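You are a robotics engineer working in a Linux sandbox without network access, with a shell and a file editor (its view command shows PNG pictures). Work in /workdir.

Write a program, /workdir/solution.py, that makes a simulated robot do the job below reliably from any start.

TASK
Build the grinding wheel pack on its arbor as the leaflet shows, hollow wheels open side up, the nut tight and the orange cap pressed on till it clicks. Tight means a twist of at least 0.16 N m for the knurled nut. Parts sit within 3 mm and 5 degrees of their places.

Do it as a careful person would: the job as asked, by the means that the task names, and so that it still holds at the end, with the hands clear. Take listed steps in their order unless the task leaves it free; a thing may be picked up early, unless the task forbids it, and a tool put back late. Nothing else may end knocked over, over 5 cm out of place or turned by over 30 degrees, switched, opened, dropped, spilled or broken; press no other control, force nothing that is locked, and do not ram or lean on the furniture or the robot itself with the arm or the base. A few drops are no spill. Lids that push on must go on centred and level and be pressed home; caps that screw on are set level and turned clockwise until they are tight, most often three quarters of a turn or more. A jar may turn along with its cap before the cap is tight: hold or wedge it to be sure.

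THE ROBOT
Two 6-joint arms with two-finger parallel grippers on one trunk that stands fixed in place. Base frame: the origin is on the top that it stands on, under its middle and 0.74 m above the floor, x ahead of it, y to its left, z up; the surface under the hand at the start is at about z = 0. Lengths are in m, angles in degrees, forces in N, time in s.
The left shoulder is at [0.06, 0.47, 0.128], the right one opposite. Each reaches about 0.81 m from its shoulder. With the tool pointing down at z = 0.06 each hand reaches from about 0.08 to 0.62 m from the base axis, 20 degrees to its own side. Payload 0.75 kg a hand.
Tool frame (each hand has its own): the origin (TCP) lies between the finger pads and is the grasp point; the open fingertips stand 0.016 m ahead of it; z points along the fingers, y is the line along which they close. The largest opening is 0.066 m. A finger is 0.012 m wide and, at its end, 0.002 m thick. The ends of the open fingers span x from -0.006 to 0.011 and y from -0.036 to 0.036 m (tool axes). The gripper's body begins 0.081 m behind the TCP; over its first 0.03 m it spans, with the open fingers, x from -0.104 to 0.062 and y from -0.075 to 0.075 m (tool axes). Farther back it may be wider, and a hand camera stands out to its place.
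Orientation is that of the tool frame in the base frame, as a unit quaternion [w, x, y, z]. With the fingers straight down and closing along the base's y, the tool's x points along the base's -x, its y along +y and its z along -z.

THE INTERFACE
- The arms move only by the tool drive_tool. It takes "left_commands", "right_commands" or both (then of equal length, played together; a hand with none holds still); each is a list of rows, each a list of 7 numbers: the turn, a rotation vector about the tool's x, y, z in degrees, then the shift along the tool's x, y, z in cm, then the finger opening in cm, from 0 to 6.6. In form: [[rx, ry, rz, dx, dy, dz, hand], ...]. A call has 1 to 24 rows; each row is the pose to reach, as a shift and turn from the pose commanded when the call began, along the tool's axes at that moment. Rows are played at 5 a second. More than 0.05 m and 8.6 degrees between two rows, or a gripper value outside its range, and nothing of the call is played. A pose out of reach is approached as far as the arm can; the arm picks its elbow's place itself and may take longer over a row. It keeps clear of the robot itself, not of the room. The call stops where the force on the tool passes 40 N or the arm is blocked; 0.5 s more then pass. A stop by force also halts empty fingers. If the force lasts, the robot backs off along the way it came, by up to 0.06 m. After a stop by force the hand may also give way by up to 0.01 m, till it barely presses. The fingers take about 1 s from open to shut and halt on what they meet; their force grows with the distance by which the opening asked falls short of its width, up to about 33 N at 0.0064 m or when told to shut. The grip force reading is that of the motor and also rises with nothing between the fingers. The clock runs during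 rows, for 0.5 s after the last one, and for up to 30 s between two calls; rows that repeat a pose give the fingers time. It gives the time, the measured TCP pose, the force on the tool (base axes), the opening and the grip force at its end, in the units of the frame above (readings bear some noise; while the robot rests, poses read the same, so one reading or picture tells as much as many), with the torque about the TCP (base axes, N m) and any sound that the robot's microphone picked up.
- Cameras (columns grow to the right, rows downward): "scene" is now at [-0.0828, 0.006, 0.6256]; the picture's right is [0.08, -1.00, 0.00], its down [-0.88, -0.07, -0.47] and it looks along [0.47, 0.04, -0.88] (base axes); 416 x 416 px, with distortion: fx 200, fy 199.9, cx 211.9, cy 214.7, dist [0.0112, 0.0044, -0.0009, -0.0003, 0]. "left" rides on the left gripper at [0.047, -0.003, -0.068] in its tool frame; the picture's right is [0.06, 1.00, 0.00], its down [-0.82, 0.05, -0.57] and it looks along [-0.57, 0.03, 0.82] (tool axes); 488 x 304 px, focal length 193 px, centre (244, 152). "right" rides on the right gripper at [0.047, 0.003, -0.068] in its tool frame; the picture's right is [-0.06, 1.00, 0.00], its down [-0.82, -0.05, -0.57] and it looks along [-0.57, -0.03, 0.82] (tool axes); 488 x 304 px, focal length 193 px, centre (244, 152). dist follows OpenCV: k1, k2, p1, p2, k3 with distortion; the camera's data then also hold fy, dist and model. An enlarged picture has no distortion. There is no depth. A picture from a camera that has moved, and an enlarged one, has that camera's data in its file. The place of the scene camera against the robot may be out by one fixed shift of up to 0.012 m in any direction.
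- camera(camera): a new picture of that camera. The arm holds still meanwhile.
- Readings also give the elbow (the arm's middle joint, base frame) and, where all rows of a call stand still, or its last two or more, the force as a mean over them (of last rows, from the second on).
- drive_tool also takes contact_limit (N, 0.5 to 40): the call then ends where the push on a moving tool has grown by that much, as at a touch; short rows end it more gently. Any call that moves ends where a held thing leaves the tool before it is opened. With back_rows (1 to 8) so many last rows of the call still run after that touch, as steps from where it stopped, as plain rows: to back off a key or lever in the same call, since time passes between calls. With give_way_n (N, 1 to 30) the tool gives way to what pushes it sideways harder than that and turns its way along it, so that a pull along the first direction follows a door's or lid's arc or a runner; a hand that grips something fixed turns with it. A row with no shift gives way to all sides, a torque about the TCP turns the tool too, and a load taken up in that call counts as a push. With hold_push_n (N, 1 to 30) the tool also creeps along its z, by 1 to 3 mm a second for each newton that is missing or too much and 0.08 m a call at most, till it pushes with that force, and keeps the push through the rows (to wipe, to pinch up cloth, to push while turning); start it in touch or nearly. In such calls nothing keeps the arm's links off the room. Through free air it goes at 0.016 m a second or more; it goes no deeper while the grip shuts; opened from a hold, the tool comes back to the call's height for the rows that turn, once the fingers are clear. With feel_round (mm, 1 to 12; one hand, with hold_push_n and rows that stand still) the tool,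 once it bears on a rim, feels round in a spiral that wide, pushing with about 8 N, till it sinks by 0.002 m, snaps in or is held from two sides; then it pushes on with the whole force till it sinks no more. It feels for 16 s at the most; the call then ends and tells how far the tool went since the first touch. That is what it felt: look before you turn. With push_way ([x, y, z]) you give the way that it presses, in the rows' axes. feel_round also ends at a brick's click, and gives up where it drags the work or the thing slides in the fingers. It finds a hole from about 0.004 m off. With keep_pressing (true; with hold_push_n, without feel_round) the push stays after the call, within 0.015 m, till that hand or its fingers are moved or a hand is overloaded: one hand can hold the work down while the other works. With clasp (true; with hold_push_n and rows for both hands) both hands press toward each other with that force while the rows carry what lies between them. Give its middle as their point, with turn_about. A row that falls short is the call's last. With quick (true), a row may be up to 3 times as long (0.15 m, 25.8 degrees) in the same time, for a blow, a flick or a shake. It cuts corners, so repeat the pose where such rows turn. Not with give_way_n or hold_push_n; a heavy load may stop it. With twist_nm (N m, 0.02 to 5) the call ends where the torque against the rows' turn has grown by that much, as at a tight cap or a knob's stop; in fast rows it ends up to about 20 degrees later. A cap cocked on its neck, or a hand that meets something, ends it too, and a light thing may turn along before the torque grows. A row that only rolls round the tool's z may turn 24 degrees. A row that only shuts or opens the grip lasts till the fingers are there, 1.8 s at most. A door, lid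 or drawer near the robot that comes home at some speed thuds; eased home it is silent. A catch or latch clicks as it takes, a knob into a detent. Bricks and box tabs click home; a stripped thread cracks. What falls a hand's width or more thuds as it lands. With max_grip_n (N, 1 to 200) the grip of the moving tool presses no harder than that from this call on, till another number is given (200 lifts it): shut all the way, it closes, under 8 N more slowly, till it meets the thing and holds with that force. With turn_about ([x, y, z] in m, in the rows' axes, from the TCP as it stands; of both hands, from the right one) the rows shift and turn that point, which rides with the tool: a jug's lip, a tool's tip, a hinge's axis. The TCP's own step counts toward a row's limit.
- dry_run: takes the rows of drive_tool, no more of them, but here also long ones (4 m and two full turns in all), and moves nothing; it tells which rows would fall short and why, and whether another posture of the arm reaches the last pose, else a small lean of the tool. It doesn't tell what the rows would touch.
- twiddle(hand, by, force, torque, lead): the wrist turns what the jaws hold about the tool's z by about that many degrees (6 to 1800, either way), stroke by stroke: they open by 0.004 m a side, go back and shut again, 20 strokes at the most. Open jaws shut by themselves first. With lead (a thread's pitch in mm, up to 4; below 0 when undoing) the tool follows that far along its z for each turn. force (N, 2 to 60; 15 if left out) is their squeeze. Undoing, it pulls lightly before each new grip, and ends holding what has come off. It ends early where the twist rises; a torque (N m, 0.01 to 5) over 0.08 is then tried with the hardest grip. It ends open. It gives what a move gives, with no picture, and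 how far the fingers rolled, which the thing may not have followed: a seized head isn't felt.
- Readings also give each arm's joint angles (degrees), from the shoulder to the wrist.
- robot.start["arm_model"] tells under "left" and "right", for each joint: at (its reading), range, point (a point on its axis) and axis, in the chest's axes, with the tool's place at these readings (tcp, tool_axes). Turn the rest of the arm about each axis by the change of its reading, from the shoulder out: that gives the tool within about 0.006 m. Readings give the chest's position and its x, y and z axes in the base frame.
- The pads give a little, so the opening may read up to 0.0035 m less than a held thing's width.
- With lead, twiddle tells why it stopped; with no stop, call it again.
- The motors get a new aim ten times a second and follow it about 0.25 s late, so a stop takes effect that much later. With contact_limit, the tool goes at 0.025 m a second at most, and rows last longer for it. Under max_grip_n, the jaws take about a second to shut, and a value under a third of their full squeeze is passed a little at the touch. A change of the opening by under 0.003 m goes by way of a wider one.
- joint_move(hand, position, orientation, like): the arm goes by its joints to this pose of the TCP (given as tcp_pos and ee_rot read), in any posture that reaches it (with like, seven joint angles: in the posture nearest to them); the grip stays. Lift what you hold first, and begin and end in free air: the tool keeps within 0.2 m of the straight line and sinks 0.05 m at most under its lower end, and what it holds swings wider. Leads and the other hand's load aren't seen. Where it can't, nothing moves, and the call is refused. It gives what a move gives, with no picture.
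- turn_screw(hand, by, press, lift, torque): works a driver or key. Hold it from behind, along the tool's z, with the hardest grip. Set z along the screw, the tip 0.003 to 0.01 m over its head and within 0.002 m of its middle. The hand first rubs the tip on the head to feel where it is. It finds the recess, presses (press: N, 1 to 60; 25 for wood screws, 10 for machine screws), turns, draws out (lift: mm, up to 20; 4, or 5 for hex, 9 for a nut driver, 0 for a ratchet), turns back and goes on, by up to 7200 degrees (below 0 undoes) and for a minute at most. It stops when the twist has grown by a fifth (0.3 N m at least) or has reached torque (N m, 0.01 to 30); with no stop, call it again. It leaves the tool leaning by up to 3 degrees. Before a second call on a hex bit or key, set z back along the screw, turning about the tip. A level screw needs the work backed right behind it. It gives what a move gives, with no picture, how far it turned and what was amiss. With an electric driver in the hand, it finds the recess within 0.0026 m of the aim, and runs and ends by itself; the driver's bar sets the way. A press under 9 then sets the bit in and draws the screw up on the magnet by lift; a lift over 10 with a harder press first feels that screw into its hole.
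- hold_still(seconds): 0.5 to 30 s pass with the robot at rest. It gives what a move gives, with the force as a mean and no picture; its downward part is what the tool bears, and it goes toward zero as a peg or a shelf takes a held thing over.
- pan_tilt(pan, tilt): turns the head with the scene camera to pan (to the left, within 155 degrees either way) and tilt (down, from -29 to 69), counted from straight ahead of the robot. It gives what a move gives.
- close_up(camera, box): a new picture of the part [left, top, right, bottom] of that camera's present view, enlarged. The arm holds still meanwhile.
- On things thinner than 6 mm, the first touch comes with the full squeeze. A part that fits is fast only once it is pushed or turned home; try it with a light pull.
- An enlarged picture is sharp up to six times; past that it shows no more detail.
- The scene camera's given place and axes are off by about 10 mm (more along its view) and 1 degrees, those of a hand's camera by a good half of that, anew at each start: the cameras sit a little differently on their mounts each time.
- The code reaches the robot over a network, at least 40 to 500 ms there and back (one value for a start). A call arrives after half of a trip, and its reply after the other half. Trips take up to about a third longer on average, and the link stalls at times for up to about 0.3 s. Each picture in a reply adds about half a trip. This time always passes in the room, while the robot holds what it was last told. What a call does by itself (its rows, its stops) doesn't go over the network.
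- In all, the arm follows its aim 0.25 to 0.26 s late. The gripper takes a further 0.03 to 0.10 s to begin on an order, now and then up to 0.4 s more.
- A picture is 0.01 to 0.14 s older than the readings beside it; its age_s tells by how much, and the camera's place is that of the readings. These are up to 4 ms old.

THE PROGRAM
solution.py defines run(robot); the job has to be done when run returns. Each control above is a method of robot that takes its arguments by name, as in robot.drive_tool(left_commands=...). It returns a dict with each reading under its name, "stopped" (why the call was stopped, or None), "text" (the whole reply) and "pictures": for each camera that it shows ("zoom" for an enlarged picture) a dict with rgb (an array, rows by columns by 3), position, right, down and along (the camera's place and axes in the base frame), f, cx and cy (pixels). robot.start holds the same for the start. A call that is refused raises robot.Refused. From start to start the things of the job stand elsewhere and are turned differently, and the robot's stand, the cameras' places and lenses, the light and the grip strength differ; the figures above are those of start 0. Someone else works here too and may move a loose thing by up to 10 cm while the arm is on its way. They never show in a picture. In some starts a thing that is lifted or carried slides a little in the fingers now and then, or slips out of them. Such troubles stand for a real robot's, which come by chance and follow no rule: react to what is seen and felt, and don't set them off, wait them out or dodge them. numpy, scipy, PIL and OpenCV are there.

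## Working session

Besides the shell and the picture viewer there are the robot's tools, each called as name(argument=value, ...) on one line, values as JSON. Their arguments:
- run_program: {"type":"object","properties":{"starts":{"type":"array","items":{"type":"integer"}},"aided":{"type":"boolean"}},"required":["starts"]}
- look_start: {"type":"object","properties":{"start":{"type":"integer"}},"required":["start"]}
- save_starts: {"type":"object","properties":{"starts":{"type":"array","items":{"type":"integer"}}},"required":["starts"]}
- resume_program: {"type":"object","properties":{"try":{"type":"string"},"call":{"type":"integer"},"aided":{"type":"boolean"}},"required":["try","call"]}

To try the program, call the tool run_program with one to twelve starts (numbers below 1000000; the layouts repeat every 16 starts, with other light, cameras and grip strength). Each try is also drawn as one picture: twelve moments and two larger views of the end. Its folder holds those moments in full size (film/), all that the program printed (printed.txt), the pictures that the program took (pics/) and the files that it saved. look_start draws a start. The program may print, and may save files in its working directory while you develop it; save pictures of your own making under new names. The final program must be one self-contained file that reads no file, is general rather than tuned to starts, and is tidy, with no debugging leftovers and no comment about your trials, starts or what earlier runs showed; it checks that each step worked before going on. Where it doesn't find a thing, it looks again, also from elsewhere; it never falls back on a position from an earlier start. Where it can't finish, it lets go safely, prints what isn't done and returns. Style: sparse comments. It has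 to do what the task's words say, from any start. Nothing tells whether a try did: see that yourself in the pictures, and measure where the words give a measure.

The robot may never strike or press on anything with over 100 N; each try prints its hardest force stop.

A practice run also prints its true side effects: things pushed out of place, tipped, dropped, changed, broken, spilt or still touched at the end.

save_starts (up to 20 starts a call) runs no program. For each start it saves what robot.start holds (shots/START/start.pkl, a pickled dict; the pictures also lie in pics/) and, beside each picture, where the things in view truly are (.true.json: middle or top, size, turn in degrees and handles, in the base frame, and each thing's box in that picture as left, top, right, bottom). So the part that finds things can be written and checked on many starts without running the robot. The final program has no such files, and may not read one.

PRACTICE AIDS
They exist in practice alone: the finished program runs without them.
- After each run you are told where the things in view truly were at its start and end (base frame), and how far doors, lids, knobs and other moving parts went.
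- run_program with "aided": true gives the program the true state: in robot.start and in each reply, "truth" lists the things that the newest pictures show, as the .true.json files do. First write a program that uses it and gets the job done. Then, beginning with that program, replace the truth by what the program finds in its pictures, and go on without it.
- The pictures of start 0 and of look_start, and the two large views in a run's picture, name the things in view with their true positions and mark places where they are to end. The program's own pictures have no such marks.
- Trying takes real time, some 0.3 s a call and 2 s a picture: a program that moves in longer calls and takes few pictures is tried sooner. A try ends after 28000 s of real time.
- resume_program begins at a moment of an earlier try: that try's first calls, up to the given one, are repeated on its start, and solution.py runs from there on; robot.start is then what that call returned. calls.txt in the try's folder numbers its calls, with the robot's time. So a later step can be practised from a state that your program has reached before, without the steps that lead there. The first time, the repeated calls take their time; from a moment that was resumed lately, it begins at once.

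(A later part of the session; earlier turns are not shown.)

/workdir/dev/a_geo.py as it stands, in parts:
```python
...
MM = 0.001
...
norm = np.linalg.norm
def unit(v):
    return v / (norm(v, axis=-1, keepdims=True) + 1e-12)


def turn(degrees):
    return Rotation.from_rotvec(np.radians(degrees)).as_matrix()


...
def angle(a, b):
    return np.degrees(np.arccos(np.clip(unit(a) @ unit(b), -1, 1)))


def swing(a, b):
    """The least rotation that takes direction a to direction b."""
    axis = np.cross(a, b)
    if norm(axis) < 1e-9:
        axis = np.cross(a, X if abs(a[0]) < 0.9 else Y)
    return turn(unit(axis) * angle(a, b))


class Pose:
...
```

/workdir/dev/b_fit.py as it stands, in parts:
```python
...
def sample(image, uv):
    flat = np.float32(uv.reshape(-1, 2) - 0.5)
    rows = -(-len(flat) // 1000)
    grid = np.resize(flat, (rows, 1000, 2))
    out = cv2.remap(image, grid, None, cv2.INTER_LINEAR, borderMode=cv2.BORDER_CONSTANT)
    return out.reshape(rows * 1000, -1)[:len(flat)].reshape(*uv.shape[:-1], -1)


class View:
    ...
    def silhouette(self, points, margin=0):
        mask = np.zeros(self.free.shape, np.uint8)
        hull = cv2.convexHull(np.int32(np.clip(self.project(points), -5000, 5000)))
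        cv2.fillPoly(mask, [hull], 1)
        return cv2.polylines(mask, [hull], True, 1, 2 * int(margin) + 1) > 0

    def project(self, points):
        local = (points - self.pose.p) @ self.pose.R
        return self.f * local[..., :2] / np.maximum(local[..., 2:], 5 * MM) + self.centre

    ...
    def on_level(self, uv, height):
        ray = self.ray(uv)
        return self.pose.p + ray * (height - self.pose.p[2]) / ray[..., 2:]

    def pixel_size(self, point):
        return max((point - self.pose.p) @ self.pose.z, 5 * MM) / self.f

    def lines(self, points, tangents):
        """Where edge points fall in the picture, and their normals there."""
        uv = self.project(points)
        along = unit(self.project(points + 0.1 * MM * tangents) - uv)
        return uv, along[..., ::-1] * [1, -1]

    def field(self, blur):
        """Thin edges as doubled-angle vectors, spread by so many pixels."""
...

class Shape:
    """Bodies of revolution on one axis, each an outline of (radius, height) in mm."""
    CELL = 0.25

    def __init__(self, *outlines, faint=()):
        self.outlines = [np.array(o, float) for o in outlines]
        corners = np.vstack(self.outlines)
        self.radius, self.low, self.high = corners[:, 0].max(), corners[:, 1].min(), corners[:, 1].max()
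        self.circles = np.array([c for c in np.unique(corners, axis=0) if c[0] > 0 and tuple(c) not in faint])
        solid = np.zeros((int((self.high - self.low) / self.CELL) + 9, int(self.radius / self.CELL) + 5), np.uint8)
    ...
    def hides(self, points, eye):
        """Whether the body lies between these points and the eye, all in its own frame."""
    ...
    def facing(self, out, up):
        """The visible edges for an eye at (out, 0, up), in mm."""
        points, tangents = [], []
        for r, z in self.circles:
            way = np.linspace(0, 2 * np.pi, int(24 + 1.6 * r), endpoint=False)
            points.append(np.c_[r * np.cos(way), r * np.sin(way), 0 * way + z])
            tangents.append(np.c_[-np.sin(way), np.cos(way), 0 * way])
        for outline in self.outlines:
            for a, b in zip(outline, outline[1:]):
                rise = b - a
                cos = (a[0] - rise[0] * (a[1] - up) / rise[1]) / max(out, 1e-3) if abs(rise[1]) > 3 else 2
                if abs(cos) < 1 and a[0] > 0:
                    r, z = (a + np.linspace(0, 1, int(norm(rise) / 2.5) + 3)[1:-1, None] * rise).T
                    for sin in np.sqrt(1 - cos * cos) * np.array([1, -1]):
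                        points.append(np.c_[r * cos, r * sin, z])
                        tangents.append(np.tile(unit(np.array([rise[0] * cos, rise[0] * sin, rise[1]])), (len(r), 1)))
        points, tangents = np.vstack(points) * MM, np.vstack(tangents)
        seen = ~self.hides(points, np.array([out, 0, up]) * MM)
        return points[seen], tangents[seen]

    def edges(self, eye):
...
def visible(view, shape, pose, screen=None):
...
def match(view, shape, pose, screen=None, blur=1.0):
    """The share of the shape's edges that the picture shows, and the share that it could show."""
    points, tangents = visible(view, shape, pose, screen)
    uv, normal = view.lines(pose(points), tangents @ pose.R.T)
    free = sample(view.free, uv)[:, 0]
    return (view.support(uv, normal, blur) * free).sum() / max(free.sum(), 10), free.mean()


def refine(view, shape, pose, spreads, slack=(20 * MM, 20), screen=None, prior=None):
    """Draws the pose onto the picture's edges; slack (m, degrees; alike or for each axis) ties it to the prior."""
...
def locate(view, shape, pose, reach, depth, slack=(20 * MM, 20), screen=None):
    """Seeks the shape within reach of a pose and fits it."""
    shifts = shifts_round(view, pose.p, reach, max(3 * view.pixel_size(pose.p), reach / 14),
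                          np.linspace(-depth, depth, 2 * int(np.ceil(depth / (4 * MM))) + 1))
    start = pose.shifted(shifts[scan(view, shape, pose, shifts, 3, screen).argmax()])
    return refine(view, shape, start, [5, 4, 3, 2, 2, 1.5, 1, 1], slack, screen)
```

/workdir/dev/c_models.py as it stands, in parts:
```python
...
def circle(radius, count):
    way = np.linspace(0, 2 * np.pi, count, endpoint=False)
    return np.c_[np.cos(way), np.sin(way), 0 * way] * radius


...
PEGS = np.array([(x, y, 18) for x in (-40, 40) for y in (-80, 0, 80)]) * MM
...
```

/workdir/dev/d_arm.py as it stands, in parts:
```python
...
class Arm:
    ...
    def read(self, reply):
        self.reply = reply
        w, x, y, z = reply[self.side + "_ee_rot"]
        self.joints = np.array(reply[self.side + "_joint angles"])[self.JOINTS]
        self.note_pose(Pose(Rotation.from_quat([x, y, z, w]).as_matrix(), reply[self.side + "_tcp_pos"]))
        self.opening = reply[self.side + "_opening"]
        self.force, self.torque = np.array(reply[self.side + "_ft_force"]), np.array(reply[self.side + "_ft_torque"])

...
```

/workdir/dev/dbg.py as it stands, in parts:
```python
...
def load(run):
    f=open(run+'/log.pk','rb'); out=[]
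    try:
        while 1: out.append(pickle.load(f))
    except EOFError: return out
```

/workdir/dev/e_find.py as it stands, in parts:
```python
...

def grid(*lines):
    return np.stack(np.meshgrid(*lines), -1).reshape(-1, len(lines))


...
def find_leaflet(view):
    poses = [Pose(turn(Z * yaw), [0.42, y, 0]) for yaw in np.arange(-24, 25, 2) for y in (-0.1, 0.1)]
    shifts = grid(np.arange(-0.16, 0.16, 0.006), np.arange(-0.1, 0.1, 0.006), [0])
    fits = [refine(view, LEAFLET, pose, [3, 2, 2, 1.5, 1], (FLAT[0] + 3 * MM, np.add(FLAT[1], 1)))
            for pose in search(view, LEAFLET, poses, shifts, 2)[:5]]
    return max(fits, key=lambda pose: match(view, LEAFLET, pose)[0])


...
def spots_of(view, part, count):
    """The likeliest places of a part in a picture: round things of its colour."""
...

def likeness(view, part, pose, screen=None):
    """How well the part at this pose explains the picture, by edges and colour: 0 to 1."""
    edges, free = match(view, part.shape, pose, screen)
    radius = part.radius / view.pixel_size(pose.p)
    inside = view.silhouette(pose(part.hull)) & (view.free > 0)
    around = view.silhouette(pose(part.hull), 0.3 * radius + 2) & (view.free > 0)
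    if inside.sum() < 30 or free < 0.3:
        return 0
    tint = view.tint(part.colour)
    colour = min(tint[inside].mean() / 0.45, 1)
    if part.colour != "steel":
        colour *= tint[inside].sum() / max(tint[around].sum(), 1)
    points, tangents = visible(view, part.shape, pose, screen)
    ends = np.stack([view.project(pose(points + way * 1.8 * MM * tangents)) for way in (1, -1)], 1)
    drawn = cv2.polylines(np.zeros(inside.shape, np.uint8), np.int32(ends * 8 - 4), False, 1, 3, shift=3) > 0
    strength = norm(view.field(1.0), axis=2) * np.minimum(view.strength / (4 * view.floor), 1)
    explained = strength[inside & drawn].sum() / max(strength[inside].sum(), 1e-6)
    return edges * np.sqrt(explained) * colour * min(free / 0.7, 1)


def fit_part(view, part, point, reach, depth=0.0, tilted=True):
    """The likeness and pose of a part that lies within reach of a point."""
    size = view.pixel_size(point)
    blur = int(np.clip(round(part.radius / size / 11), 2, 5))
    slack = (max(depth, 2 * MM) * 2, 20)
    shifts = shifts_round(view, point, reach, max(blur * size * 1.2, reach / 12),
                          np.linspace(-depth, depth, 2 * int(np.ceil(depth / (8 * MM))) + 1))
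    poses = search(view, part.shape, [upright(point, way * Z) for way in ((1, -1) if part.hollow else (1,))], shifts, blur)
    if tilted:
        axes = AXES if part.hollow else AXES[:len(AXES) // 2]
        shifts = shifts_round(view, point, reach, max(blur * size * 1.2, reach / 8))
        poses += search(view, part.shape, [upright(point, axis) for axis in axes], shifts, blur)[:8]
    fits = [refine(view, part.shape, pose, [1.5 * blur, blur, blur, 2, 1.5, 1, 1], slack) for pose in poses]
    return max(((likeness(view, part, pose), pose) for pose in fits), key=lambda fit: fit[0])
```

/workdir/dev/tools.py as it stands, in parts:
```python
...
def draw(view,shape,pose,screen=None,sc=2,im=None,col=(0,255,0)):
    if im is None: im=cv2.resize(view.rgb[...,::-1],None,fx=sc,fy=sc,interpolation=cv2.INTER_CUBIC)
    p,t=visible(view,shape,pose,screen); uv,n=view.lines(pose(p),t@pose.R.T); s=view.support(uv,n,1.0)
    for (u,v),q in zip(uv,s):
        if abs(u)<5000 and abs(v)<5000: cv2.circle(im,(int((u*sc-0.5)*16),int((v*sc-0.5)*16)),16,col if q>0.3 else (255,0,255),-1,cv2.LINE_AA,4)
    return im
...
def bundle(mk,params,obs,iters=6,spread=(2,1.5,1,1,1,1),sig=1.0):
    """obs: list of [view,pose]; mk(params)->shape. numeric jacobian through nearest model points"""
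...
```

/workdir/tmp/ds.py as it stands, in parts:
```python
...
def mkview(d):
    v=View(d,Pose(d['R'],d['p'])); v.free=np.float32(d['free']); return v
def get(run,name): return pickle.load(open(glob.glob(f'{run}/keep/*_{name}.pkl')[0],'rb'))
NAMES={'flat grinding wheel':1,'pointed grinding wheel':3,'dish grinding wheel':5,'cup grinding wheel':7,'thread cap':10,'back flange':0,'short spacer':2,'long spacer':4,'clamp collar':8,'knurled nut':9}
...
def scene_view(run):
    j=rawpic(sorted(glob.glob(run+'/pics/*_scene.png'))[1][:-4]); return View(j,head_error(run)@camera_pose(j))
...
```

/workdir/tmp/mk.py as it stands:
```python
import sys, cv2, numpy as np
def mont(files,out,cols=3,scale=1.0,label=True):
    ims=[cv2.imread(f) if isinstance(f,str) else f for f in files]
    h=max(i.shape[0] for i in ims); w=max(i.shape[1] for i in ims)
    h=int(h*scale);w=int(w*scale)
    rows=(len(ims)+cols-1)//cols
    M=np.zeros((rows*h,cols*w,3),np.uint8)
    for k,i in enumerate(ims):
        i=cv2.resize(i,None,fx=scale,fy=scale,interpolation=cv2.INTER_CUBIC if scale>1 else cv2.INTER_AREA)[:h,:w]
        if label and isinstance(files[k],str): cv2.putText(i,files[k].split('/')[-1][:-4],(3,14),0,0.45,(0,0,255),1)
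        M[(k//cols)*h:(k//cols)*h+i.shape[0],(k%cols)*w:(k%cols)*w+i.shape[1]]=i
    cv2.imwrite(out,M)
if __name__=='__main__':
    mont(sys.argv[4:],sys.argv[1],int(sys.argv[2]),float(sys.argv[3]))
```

View /workdir/tmp/o.jpg

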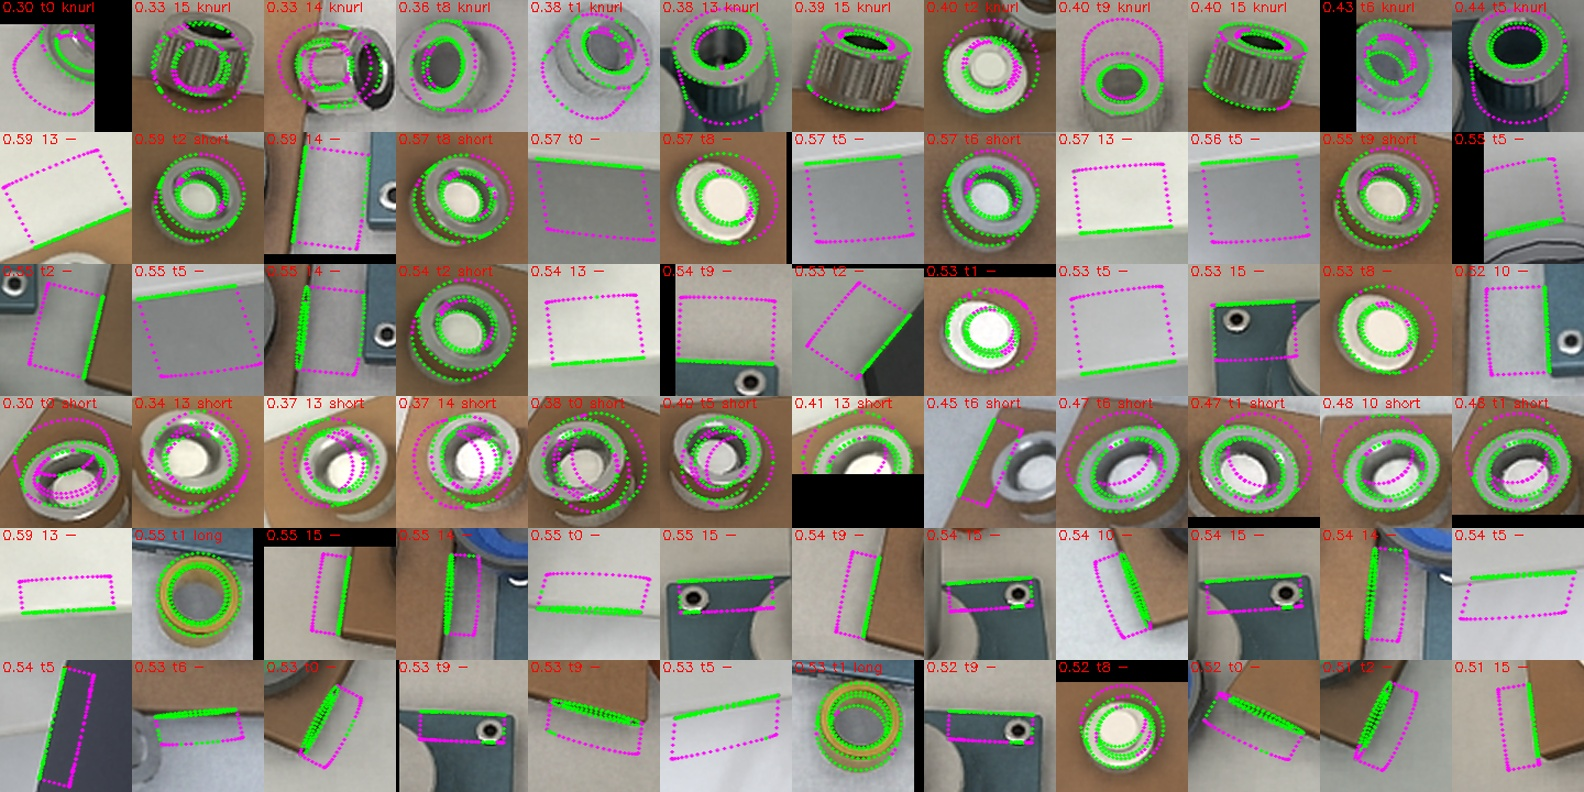

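```bash
cd /workdir && python3 - <<'E'
s=open('dev/b_fit.py').read()
s=s.replace('''        seen = ~self.hides(points, np.array([out, 0, up]) * MM)
        return points[seen], tangents[seen]
''','''        eye = np.array([out, 0, up]) * MM
        seen = ~self.hides(points, eye)
        return thinned(points[seen], tangents[seen], eye)
''')
s=s.replace('''class Shape:
''','''def thinned(points, tangents, eye):
    """Leaves out the edge points that fall on others as seen from the eye."""
    across = swing(Z, eye)[:, :2]
    flat, ahead = (unit(p - eye) @ across * norm(eye) / MM for p in (points, points + 0.1 * MM * tangents))
    along, apart = unit(ahead - flat), flat[:, None] - flat
    near = (abs((apart * along).sum(2)) < 1.4) & (abs((apart * along[:, ::-1] * [1, -1]).sum(2)) < 0.5)
    kept = np.zeros(len(points), bool)
    for i in range(len(points)):
        kept[i] = not (near[i] & kept).any()
    return points[kept], tangents[kept]


class Shape:
''')
open('dev/b_fit.py','w').write(s)
s=open('dev/e_find.py').read()
s+='''

def find_parts(views, parts):
    """What these views show of the parts, as (likeness, part, pose), the likeliest first and one to a place."""
    spots = [(view, part, view.on_level(uv, 0.016)) for view in views for part in {*parts, PEG}
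             for uv in spots_of(view, part, 10 if part.colour == "steel" else 3)]
    found = []
    for tilted in (False, True):
        for view, part, point in spots:
            known = any(score > SURE and norm((pose.p - point)[:2]) < kind.radius for score, kind, pose in found)
            if on_table(point) and not (tilted and (known or part is PEG)):
                score, pose = fit_part(view, part, point, 0.6 * part.radius + 3 * MM, 0, tilted)
                found.append((score, part, pose))
    kept = []
    for score, part, pose in sorted(found, key=lambda fit: -fit[0]):
        if score > FAINT and all(norm((pose.p - other.p)[:2]) > 0.6 * (part.radius + kind.radius) for _, kind, other in kept):
            kept.append((score, part, pose))
    return [fit for fit in kept if fit[1] is not PEG]
'''
s=s.replace('''def grid(''','''SURE, FAINT = 0.52, 0.3


def on_table(point):
    return -0.085 < point[0] < 0.62 and abs(point[1]) < 0.56


def grid(''')
open('dev/e_find.py','w').write(s)
E
cat > tmp/t2.py <<'E'
from ds import *
from e_find import *
import time
np.set_printoptions(precision=0)
def masks(v,A,L):
    v.free[v.silhouette(L(LEAFLET.corners),3)]=0
    for r,z0,z1 in((32,10,26),(22,26,44),(10,44,168)):
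        v.free[v.silhouette(A(np.vstack([circle(r,16)+Z*z for z in(z0,z1)])*MM),2)]=0
    for c,r,h in(((0,0,0),55,10),((60,470,0),110,20),((60,-470,0),110,20),((60,470,0),80,170),((60,-470,0),80,170),((-50,470,0),80,80),((-50,-470,0),80,80)):
        v.free[v.silhouette((np.vstack([circle(r,16)+Z*z for z in(0,h)])+c)*MM,2)]=0
    v.free[v.silhouette(np.vstack([circle(22,16),circle(22,16)+[-110,0,450]])*MM,2)]=0
ims=[]
for run in sorted(glob.glob('runs/01[12]_start*'))[int(sys.argv[1])::2]:
    t0=time.time(); sv=scene_view(run); L=find_leaflet(sv); A=Pose(*get(run,'arbor')); T=[t for t in get(run,'truth') if t['name'] in NAMES]
    V=[mkview(d) for d in get(run,'tiles')]
    for v in V: masks(v,A,L)
    res=find_parts(V,PACK); o=''; bad=''
    for t in T:
        part=PACK[NAMES[t['name']]]; near=[r for r in res if r[1] is part and norm(r[2].p-t['centre'])<0.033]
        if not near: bad+=f" MISS {t['name']}"; continue
        b=near[0]; res=[r for r in res if r is not b]; tl=angle(b[2].z,Z); tl=tl if part.hollow else min(tl,180-tl)
        o+=f" {part.name[:4]} {b[0]:.2f}"+(f"(tilt {tl:.0f}/{t['tilt']})" if abs(tl-t['tilt'])>7 else '')
    print(run[5:],round(time.time()-t0),o,bad,'\n        false',*[f'{r[1].name[:5]} {r[0]:.2f} {r[2].p[:2]/MM}' for r in res])
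E
(OMP_NUM_THREADS=1 python3 tmp/t2.py 0 > tmp/a.txt & OMP_NUM_THREADS=1 python3 tmp/t2.py 1 > tmp/b.txt; wait); cat tmp/a.txt tmp/b.txt
```

```text
011_start0 34  back 0.70 flat 0.69 shor 0.68 poin 0.61 dish 0.73 shor 0.69 cup  0.77 clam 0.69 knur 0.59 oran 0.66(tilt 163/139)  MISS long spacer 
        false clamp 0.55 [ 157. -418.] short 0.54 [139. 117.] short 0.50 [301. -41.] short 0.50 [190. 331.] knurl 0.49 [-59. 356.] short 0.49 [251. 129.] short 0.48 [ 314. -210.] short 0.48 [ 171. -188.] knurl 0.47 [304. -85.] short 0.46 [225. 301.] short 0.45 [260.  81.] short 0.45 [300. 313.] short 0.45 [ 267. -117.] orang 0.44 [280. -96.] knurl 0.42 [295.  28.] short 0.41 [-70. 216.] short 0.40 [223.  26.] short 0.40 [225. -43.] knurl 0.40 [226. 344.] short 0.39 [ 126. -165.] short 0.39 [-56.  63.] short 0.39 [314.  24.] short 0.37 [255. -63.] knurl 0.37 [ 158. -394.] short 0.36 [ 262. -305.] short 0.35 [ -59. -280.] short 0.35 [ 127. -221.] short 0.34 [317. -29.] knurl 0.32 [ 174. -292.] short 0.31 [155. 141.] short 0.30 [279.  92.]
011_start15 38  back 0.65 flat 0.68 shor 0.65 poin 0.62 long 0.68 dish 0.78 shor 0.63 cup  0.73 clam 0.70 knur 0.45 oran 0.72  
        false short 0.54 [225.  20.] short 0.53 [301. -39.] short 0.50 [ 245. -294.] short 0.48 [251. 145.] short 0.47 [106. 209.] short 0.45 [137.  93.] short 0.45 [299.  25.] orang 0.44 [358. -35.] knurl 0.43 [  84. -342.] short 0.43 [ 83. 290.] short 0.42 [610. 565.] short 0.42 [227. -42.] short 0.40 [155. -67.] short 0.40 [  31. -287.] short 0.39 [100. 308.] short 0.39 [291.  48.] short 0.38 [586. 563.] knurl 0.37 [  82. -267.] short 0.36 [  81. -301.] knurl 0.36 [392. -99.] knurl 0.36 [ 280. -276.] short 0.36 [289. 134.] short 0.35 [ 52. 249.] short 0.34 [261. 230.] knurl 0.34 [319.  17.] short 0.33 [ 249. -130.] short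 0.32 [316. -49.] short 0.32 [  70. -287.]
012_start10 32  back 0.65 flat 0.62 shor 0.64 poin 0.62 long 0.61 dish 0.69 shor 0.66 cup  0.66 clam 0.64 knur 0.46 oran 0.66  
        false knurl 0.58 [ 159. -227.] knurl 0.50 [ 176. -349.] short 0.49 [307.  21.] short 0.49 [ 107. -109.] short 0.48 [306. -47.] knurl 0.47 [317.  97.] short 0.46 [256. 295.] knurl 0.46 [ 248. -352.] knurl 0.45 [244. 262.] short 0.44 [ 126. -279.] short 0.44 [ -60. -266.] short 0.42 [349. 272.] short 0.41 [-50. 370.] short 0.40 [ 151. -356.] short 0.39 [ 263. -319.] knurl 0.39 [-45.  67.] knurl 0.38 [310.  48.] short 0.38 [204.  59.] short 0.36 [218. -52.] short 0.36 [304. 314.] short 0.35 [348. 162.] short 0.35 [-61. 195.] short 0.34 [-59. 127.] knurl 0.34 [ 197. -341.] short 0.33 [ 110. -327.] short 0.33 [232. -84.] long  0.32 [413. -38.] short 0.32 [316. 293.] knurl 0.31 [328.  49.] short 0.31 [218.  30.] short 0.31 [347.  75.] short 0.30 [219. 294.]
012_start2 37  back 0.68 flat 0.66 shor 0.69 poin 0.58 long 0.58 dish 0.79 shor 0.61 cup  0.75 clam 0.69 knur 0.59 oran 0.68  
        false short 0.59 [89. 40.] short 0.56 [ 62. 105.] short 0.53 [ 166. -326.] knurl 0.52 [155. 295.] short 0.50 [138. 333.] short 0.48 [ 138. -364.] short 0.47 [78. 20.] short 0.47 [157.  25.] short 0.46 [149.  46.] short 0.46 [ 83. -50.] knurl 0.44 [173. 335.] short 0.43 [162. -44.] short 0.42 [ 311. -241.] short 0.42 [ 65. -79.] short 0.40 [  10. -296.] short 0.40 [ 252. -240.] short 0.37 [ 271. -258.] short 0.36 [ 305. -208.] short 0.36 [ 260. -203.] knurl 0.36 [196. 317.] short 0.35 [-47. 256.] knurl 0.34 [245. 280.] short 0.32 [ 289. -263.] short 0.31 [188.  66.]
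012_start6 36  back 0.61 flat 0.64 shor 0.66 poin 0.59 long 0.63 dish 0.65 shor 0.61 cup  0.74 clam 0.62 knur 0.48 oran 0.64  
        false short 0.52 [306.  75.] knurl 0.51 [ 167. -173.] knurl 0.51 [278. 192.] short 0.50 [160. 172.] short 0.48 [ 122. -231.] knurl 0.46 [ 114. -163.] short 0.46 [167. 152.] short 0.44 [304. 377.] short 0.43 [-61. 253.] short 0.43 [311. 248.] short 0.43 [185. 388.] short 0.41 [ 142. -288.] knurl 0.41 [-45.  65.] knurl 0.41 [-46. 356.] short 0.40 [116. -69.] short 0.40 [-61. 212.] short 0.40 [206. 352.] short 0.40 [306.   6.] short 0.39 [308. 165.] short 0.36 [-50. 190.] short 0.35 [234. -16.] short 0.35 [340.   8.] short 0.34 [389. 262.] short 0.33 [-61. 323.] short 0.33 [ 128. -276.] short 0.32 [-61. 301.] short 0.31 [368. -20.] knurl 0.30 [234.  98.] short 0.30 [ 271. -285.]
012_start9 35  back 0.67 flat 0.64 shor 0.68 poin 0.62 long 0.61(tilt 9/23) dish 0.77 shor 0.61 cup  0.76 clam 0.67 knur 0.53 oran 0.69  
        false short 0.55 [175.  12.] short 0.51 [254.  11.] short 0.50 [  30. -256.] knurl 0.48 [  92. -174.] short 0.47 [255.  75.] short 0.44 [286. 353.] knurl 0.44 [205. 325.] knurl 0.40 [196. -20.] short 0.38 [179. 356.] short 0.38 [ 93. -50.] short 0.37 [315. 233.] short 0.37 [175.  84.] knurl 0.34 [  82. -298.] short 0.34 [168. 135.] knurl 0.33 [143. 206.] short 0.33 [307. 122.] knurl 0.31 [356.  45.] short 0.31 [333. -19.] short 0.31 [127. 192.]
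011_start13 39  back 0.68 flat 0.68 shor 0.68 poin 0.62 long 0.56 dish 0.54(tilt 13/21) shor 0.65 cup  0.72 clam 0.67 knur 0.48 oran 0.71  
        false knurl 0.52 [170. 241.] short 0.51 [ 185. -264.] short 0.49 [164. 307.] short 0.48 [302. 122.] short 0.47 [ 202. -338.] knurl 0.43 [300.  25.] knurl 0.42 [278. -98.] short 0.42 [ -54. -371.] short 0.40 [228. -43.] short 0.40 [284.  46.] short 0.40 [-51. -86.] short 0.39 [134. 259.] short 0.39 [216.  29.] short 0.39 [124. 292.] short 0.39 [ -62. -109.] short 0.38 [ 142. -295.] knurl 0.38 [ 168. -126.] short 0.38 [ 141. -318.] short 0.35 [ 156. -279.] short 0.34 [624. 556.] short 0.34 [196. 290.] short 0.34 [379. 566.] short 0.33 [599. 556.] knurl 0.33 [256.  51.] short 0.31 [118. 271.] short 0.31 [312. 181.] short 0.31 [ 226. -358.]
012_start1 39  back 0.64 flat 0.63 shor 0.66 poin 0.59 long 0.78 dish 0.60 shor 0.66 cup  0.74 clam 0.70 knur 0.57 oran 0.67  
        false short 0.54 [148. 331.] knurl 0.51 [249. 145.] knurl 0.48 [ 167. -242.] short 0.47 [218. 388.] short 0.45 [134. 115.] short 0.43 [204. -42.] short 0.41 [ 146. -115.] short 0.41 [203.  26.] short 0.40 [116. -48.] short 0.40 [124.  26.] short 0.38 [277. 115.] knurl 0.37 [ 65. -14.] knurl 0.36 [237. 351.] knurl 0.36 [165. 363.] short 0.36 [ 278. -232.] short 0.35 [ 276. -347.] knurl 0.35 [576. 562.] short 0.33 [ 285. -141.] short 0.33 [ 129. -130.] short 0.33 [308. -39.] short 0.32 [298. 290.] knurl 0.32 [285. 320.] short 0.32 [288. 209.] short 0.31 [309. -96.] short 0.31 [268. -80.] short 0.30 [285. -33.] short 0.30 [ 278. -262.]
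012_start14 38  back 0.68 flat 0.72 shor 0.68 poin 0.56 long 0.62 dish 0.59 shor 0.64 cup  0.74 clam 0.66 knur 0.54 oran 0.69  
        false short 0.53 [63. 27.] knurl 0.52 [73. 52.] short 0.51 [  57. -295.] knurl 0.51 [ 110. -357.] short 0.50 [164.  94.] knurl 0.49 [ 129. -212.] knurl 0.49 [ 107. -292.] knurl 0.46 [ 94. 262.] short 0.45 [152. -44.] short 0.45 [52. 59.] short 0.45 [139.  53.] knurl 0.43 [ 78. -44.] short 0.39 [136. -87.] short 0.38 [259. -73.] short 0.36 [253. -29.] short 0.35 [355. 560.] short 0.35 [ 67. 294.] short 0.35 [116. -95.] short 0.34 [ 125. -331.] short 0.33 [ 51. 286.] short 0.33 [ 88. 297.] short 0.32 [ 78. 339.] short 0.32 [237. -85.] knurl 0.31 [400. 564.]
012_start5 34  back 0.66 flat 0.69 shor 0.70 poin 0.65 long 0.69 dish 0.75 shor 0.67 cup  0.73 clam 0.68 knur 0.57 oran 0.72  
        false short 0.51 [236.  47.] short 0.51 [312.  21.] short 0.50 [ 286. -223.] clamp 0.50 [145. 396.] short 0.50 [323.  89.] knurl 0.48 [240. 249.] short 0.48 [-49.  44.] short 0.46 [ -57. -114.] short 0.45 [261. -98.] short 0.44 [-37. 364.] short 0.43 [-40. 181.] knurl 0.42 [73.  9.] short 0.41 [-50. 215.] knurl 0.41 [ 403. -217.] short 0.41 [222. -50.] short 0.41 [-48. 286.] back  0.40 [161. 414.] short 0.40 [ 167. -329.] short 0.39 [218.  45.] short 0.38 [-46. -84.] long  0.38 [414. 275.] short 0.37 [153. 309.] short 0.37 [183. 258.] clamp 0.37 [123. 372.] short 0.36 [292. -99.] short 0.36 [ 241. -320.] short 0.36 [127. 284.] short 0.36 [ 215. -341.] short 0.36 [165. 246.] short 0.35 [361. 275.] short 0.35 [ 400. -326.] short 0.35 [ -61. -247.] short 0.34 [ 392. -235.] short 0.34 [ 161. -374.] short 0.34 [ -62. -291.] short 0.33 [ 183. -391.] knurl 0.33 [361. 233.] short 0.31 [ -52. -359.] knurl 0.31 [317.  45.] short 0.31 [192. 287.]
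012_start8 38  back 0.58 flat 0.67 shor 0.64 poin 0.55 long 0.70 dish 0.64 shor 0.61 cup  0.73 clam 0.60 knur 0.59 oran 0.77  
        false short 0.51 [107. 289.] short 0.51 [ 77. -45.] knurl 0.51 [  63. -261.] knurl 0.47 [121. 360.] knurl 0.46 [81. 24.] short 0.45 [156. 317.] short 0.43 [487. 559.] knurl 0.43 [  95. -113.] knurl 0.42 [ 128. -370.] knurl 0.42 [141. 351.] short 0.40 [ 34. 114.] short 0.39 [ 127. -113.] short 0.39 [ 567. -236.] short 0.39 [146.  34.] knurl 0.39 [527. 558.] short 0.37 [155. -45.] short 0.37 [ 206. -321.] knurl 0.32 [ 597. -236.] short 0.32 [76. 43.] knurl 0.31 [   5. -234.] short 0.31 [ 569. -270.] short 0.30 [ 69. 325.] short 0.30 [192.  93.]
```

```bash
cd /workdir && python3 - <<'E'
s=open('dev/e_find.py').read()
a=s.index('def likeness'); b=s.index('def fit_part')
s=s[:a]+'''def likeness(view, part, pose, screen=None):
    """How well the part at this pose explains the picture, by its edges all round and its colour: 0 to 1."""
    points, tangents = visible(view, part.shape, pose, screen)
    uv, normal = view.lines(pose(points), tangents @ pose.R.T)
    free = sample(view.free, uv)[:, 0]
    inside = view.silhouette(pose(part.hull)) & (view.free > 0)
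    if inside.sum() < 30 or free.sum() < 0.3 * len(free) + 10:
        return 0
    support = view.support(uv, normal, 1.0) * free
    sector = np.int32((np.arctan2(*(uv - view.project(pose.p)).T) + np.pi) * 4 / np.pi) % 8
    shares = np.sort((np.bincount(sector, support, 8) + 0.5) / (np.bincount(sector, free, 8) + 1.5))
    edges = (support.sum() / free.sum() + shares[:3].mean()) / 2
    edges *= min(free.sum() / len(part.shape.edges(np.array([0.1, 0, 0.2]))[0]) / 0.8, 1) ** 0.4
    tint = view.tint(part.colour)
    colour = min(tint[inside].mean() / 0.45, 1)
    if part.colour != "steel":
        around = view.silhouette(pose(part.hull), 0.3 * part.radius / view.pixel_size(pose.p) + 2) & (view.free > 0)
        colour *= tint[inside].sum() / max(tint[around].sum(), 1)
    ends = np.stack([view.project(pose(points + way * 1.8 * MM * tangents)) for way in (1, -1)], 1)
    drawn = cv2.polylines(np.zeros(inside.shape, np.uint8), np.int32(ends * 8 - 4), False, 1, 3, shift=3) > 0
    strength = norm(view.field(1.0)[inside], axis=1) * np.minimum(view.strength[inside] / (4 * view.floor), 1)
    return edges * colour * (strength[drawn[inside]].sum() / max(strength.sum(), 1e-6)) ** 0.3


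'''+s[b:]
open('dev/e_find.py','w').write(s)
s=open('tmp/t2.py').read()
s=s.replace("for r in res])","for r in res[:3]],len(res))")
s=s.replace("    print(run[5:]","    ims+=[crop(V,r) for r in res[:6]]\n    print(run[5:]")
s=s.replace("ims=[]\n","""ims=[]
def crop(V,r):
    s,part,P=r; v=max(V,key=lambda v:likeness(v,part,P)); im=draw(v,part.shape,P,sc=2); u=np.int32(v.project(P.p)*2); im=cv2.copyMakeBorder(im,60,60,60,60,0)[u[1]:u[1]+120,u[0]:u[0]+120].copy()
    cv2.putText(im,f'{s:.2f} {part.name[:5]}',(2,10),0,0.4,(0,0,255)); return im
""")+"mont(ims,f'tmp/f{sys.argv[1]}.png',12,1)\n"
open('tmp/t2.py','w').write(s)
E
(OMP_NUM_THREADS=1 python3 tmp/t2.py 0 > tmp/a.txt & OMP_NUM_THREADS=1 python3 tmp/t2.py 1 > tmp/b.txt; wait); cat tmp/a.txt tmp/b.txt; python3 tmp/mk.py tmp/o.jpg 1 1 tmp/f0.png tmp/f1.png
```

```text
011_start0 31  back 0.65 flat 0.65 shor 0.63 poin 0.59 dish 0.70 shor 0.64 cup  0.75 clam 0.65 knur 0.55 oran 0.61(tilt 163/139)  MISS long spacer 
        false short 0.48 [251. 129.] short 0.42 [225. 301.] orang 0.40 [280. -96.] 4
011_start15 33  back 0.62 flat 0.65 shor 0.61 poin 0.60 long 0.64 dish 0.75 shor 0.60 cup  0.70 clam 0.65 knur 0.41 oran 0.60  
        false short 0.45 [251. 145.] short 0.32 [ 247. -134.] knurl 0.31 [230.  20.] 3
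012_start10 28  back 0.60 flat 0.59 shor 0.59 poin 0.59 long 0.46 dish 0.66 shor 0.61 cup  0.61 clam 0.59 knur 0.42(tilt 9/0) oran 0.59(tilt 16/0)  
        false knurl 0.45 [ 159. -227.] short 0.40 [239. 262.] knurl 0.37 [ 247. -352.] 5
012_start2 32  back 0.66 flat 0.62 shor 0.66 poin 0.56 long 0.54 dish 0.76 shor 0.58 cup  0.72 clam 0.63 knur 0.57 oran 0.65  
        false knurl 0.33 [173. 335.] short 0.30 [149.  46.] short 0.30 [ 53. 128.] 3
011_start13 36  back 0.65 flat 0.65 shor 0.63 poin 0.60 long 0.47 dish 0.65 shor 0.59 cup  0.69 clam 0.62 knur 0.45 oran 0.58  
        false short 0.46 [302. 122.] 1
012_start1 33  back 0.62 flat 0.60 shor 0.62 poin 0.57 long 0.74 dish 0.57 shor 0.60 cup  0.70 clam 0.67 knur 0.54(tilt 12/0) oran 0.61  
        false short 0.43 [ 167. -237.] 1
012_start14 32  back 0.64 flat 0.69 shor 0.65 poin 0.55 long 0.57 dish 0.54 shor 0.57 cup  0.72 clam 0.63 knur 0.52 oran 0.62  
        false short 0.44 [ 124. -212.] short 0.42 [164.  94.] short 0.36 [ 110. -353.] 3
012_start5 29  back 0.61 flat 0.66 shor 0.66 poin 0.61 long 0.65 dish 0.72 shor 0.62 cup  0.71 clam 0.64 knur 0.54 oran 0.63  
        false short 0.47 [322.  94.] short 0.46 [ 288. -219.] knurl 0.31 [415. 276.] 3
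012_start8 31  back 0.53 flat 0.64 shor 0.61 poin 0.54 long 0.66 dish 0.57 shor 0.57 cup  0.70 clam 0.55 knur 0.55 oran 0.71  
        false short 0.49 [107. 289.] short 0.48 [159. 117.] short 0.48 [  61. -259.] 3Traceback (most recent call last):
  File "/workdir/tmp/t2.py", line 26, in <module>
    ims+=[crop(V,r) for r in res[:6]]
          ~~~~^^^^^
  File "/workdir/tmp/t2.py", line 15, in crop
    cv2.putText(im,f'{s:.2f} {part.name[:5]}',(2,10),0,0.4,(0,0,255)); return im
    ~~~~~~~~~~~^^^^^^^^^^^^^^^^^^^^^^^^^^^^^^^^^^^^^^^^^^^^^^^^^^^^^^
cv2.error: OpenCV(4.12.0) :-1: error: (-5:Bad argument) in function 'putText'
> Overload resolution failed:
>  - Layout of the output array img is incompatible with cv::Mat
>  - Expected Ptr<cv::UMat> for argument 'img'

[ WARN:0@0.007] global loadsave.cpp:275 findDecoder imread_('tmp/f0.png'): can't open/read file: check file path/integrity
Traceback (most recent call last):
  File "/workdir/tmp/mk.py", line 14, in <module>
    mont(sys.argv[4:],sys.argv[1],int(sys.argv[2]),float(sys.argv[3]))
    ~~~~^^^^^^^^^^^^^^^^^^^^^^^^^^^^^^^^^^^^^^^^^^^^^^^^^^^^^^^^^^^^^^
  File "/workdir/tmp/mk.py", line 4, in mont
    h=max(i.shape[0] for i in ims); w=max(i.shape[1] for i in ims)
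  File "/workdir/tmp/mk.py", line 4, in <genexpr>
    h=max(i.shape[0] for i in ims); w=max(i.shape[1] for i in ims)
          ^^^^^^^
AttributeError: 'NoneType' object has no attribute 'shape'
```

View /workdir/tmp/f1.png

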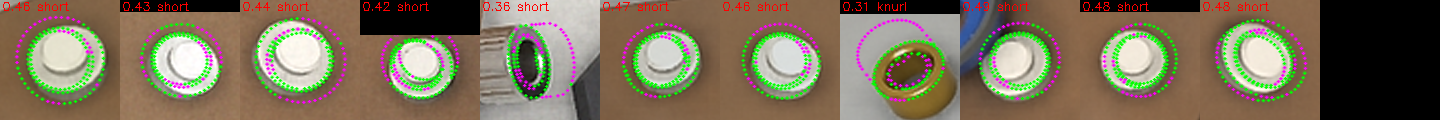

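```bash
cd /workdir && cat > tmp/t5.py <<'E'
from ds import *
from e_find import *
from tools import bundle
def mk(q): return Shape([(0,q[3]),(q[2],q[3]),(q[2],q[1]),(q[0],q[1]),(q[0],0),(0,0)])
S=mk([12.5,8,6.5,13]); obs=[]
for run in sorted(glob.glob('runs/01[12]_start*')):
    V=[mkview(d) for d in get(run,'tiles')]; H=[mkview(h[2]) for h in get(run,'hover')]
    for t in get(run,'truth'):
        if t['name']=='peg board':
            B=Pose(turn(Z*(t['yaw']+90)),[*t['centre'][:2],0])
            for p in B(PEGS):
                p[2]=0.01
                for v in V+H:
                    uv=v.project(p)
                    if (uv>50).all() and (uv<v.size-50).all() and v.free[int(uv[1]),int(uv[0])]:
                        P=locate(v,S,Pose(p=p),0.015,0,(0.002,0.5)); m=match(v,S,P)[0]
                        ring=sample(v.image,v.project(P(circle(0.0095,12)+Z*0.008)))
                        if m>0.45 and ring.min()>0.55 and ring.std()<0.05: obs.append([v,P])
print(len(obs),sum(o[0].size[0]>450 for o in obs))
import tools
def refine2(v,S,P,sp): return refine(v,S,P,sp,(0.002,0.3))
tools.refine=refine2
q,sd=bundle(mk,[12.5,8,6.5,13],obs); np.set_printoptions(precision=2); print(q,sd)
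S=mk(q); ims=[]
for v,P in sorted(obs,key=lambda o:o[0].pixel_size(o[1].p))[:8]:
    im=draw(v,S,P,sc=2); u=np.int32(v.project(P.p)*2); ims.append(cv2.copyMakeBorder(im,100,100,100,100,0)[u[1]:u[1]+200,u[0]:u[0]+200].copy())
mont(ims,'tmp/o.jpg',8,1)
E
python3 tmp/t5.py
```

```text
39 1
[13.34  5.7   5.99 10.79] [0.1  0.12 0.06 0.19]
```

View /workdir/tmp/o.jpg

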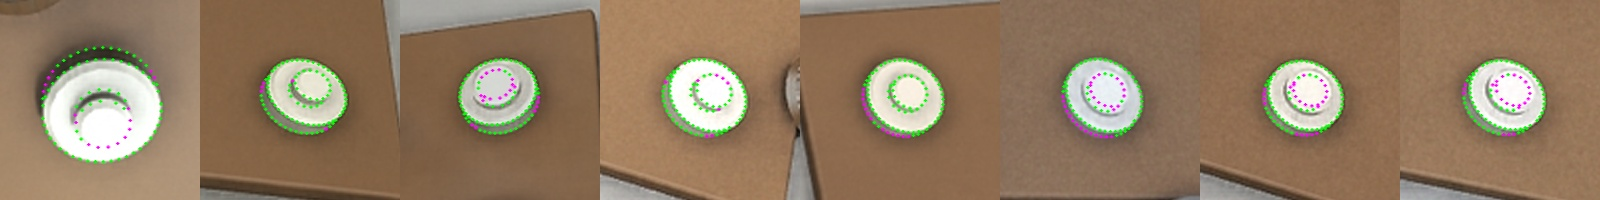

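```bash
cd /workdir && cat > tmp/lay.py <<'E'
from ds import *
def layout(s):
    out=[]
    for f in sorted(glob.glob(f'shots/{s}/pics/*.true.json')):
        T=json.load(open(f)); T=T['things'] if isinstance(T,dict) else T
        for t in T:
            if not any(t['name']==o['name'] and t['centre']==o['centre'] for o in out): out.append(t)
    return out
if __name__=='__main__':
  for s in range(16):
    T=layout(s); B=[Pose(turn(Z*(t['yaw']+90)),[*t['centre'][:2],0]) for t in T if t['name']=='peg board']
    for t in T:
        if t['name'] in NAMES and NAMES[t['name']] in(4,5,7,9,10) and (t['tilt'] or t['foot_top_z'][0]>0.002):
            d=min(max(abs(b.inv(np.array(t['centre']))[:2])-[.075,.115]) for b in B) if B else 9
            print(s,t['name'],t['centre'],t['tilt'],t['foot_top_z'],'edge dist',round(d*1e3,1))
E
python3 tmp/lay.py
```

```text
0 thread cap [0.274, -0.097, 0.013] 139 [-0.001, 0.027] edge dist 8.2
1 dish grinding wheel [0.203, 0.364, 0.012] 14 [-0.004, 0.028] edge dist 18.9
1 thread cap [0.237, -0.294, 0.018] 0 [0.01, 0.026] edge dist -40.4
2 long spacer [0.176, 0.312, 0.023] 19 [0.008, 0.039] edge dist -9.6
2 knurled nut [0.174, -0.158, 0.02] 0 [0.01, 0.03] edge dist -6.5
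2 thread cap [0.062, -0.28, 0.018] 0 [0.01, 0.026] edge dist -37.2
3 thread cap [0.161, -0.336, 0.018] 0 [0.01, 0.026] edge dist -7.0
4 thread cap [0.282, -0.318, 0.018] 0 [0.01, 0.026] edge dist -34.0
5 knurled nut [0.289, -0.052, 0.02] 0 [0.01, 0.03] edge dist 52.4
8 dish grinding wheel [0.114, 0.325, 0.018] 19 [0.0, 0.036] edge dist -1.0
8 thread cap [0.092, -0.088, 0.008] 180 [0.0, 0.016] edge dist 39.1
9 long spacer [0.164, -0.015, 0.015] 23 [-0.002, 0.031] edge dist 56.8
10 cup grinding wheel [0.139, -0.316, 0.021] 18 [0.001, 0.04] edge dist -0.2
12 cup grinding wheel [0.295, -0.335, 0.02] 0 [0.01, 0.03] edge dist -11.2
13 long spacer [0.322, -0.109, 0.015] 23 [-0.002, 0.032] edge dist 13.9
13 dish grinding wheel [0.149, 0.277, 0.015] 21 [-0.005, 0.034] edge dist 7.6
13 knurled nut [0.297, -0.047, 0.02] 0 [0.01, 0.03] edge dist 59.9
14 dish grinding wheel [0.174, 0.031, 0.014] 17 [-0.004, 0.032] edge dist 25.4
14 knurled nut [0.106, -0.333, 0.016] 33 [-0.002, 0.034] edge dist 7.7
15 dish grinding wheel [0.086, 0.25, 0.012] 14 [-0.001, 0.026] edge dist 21.1
15 knurled nut [0.258, -0.269, 0.017] 34 [-0.001, 0.035] edge dist 7.2
15 thread cap [0.349, -0.037, 0.008] 180 [0.0, 0.016] edge dist 83.6
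```

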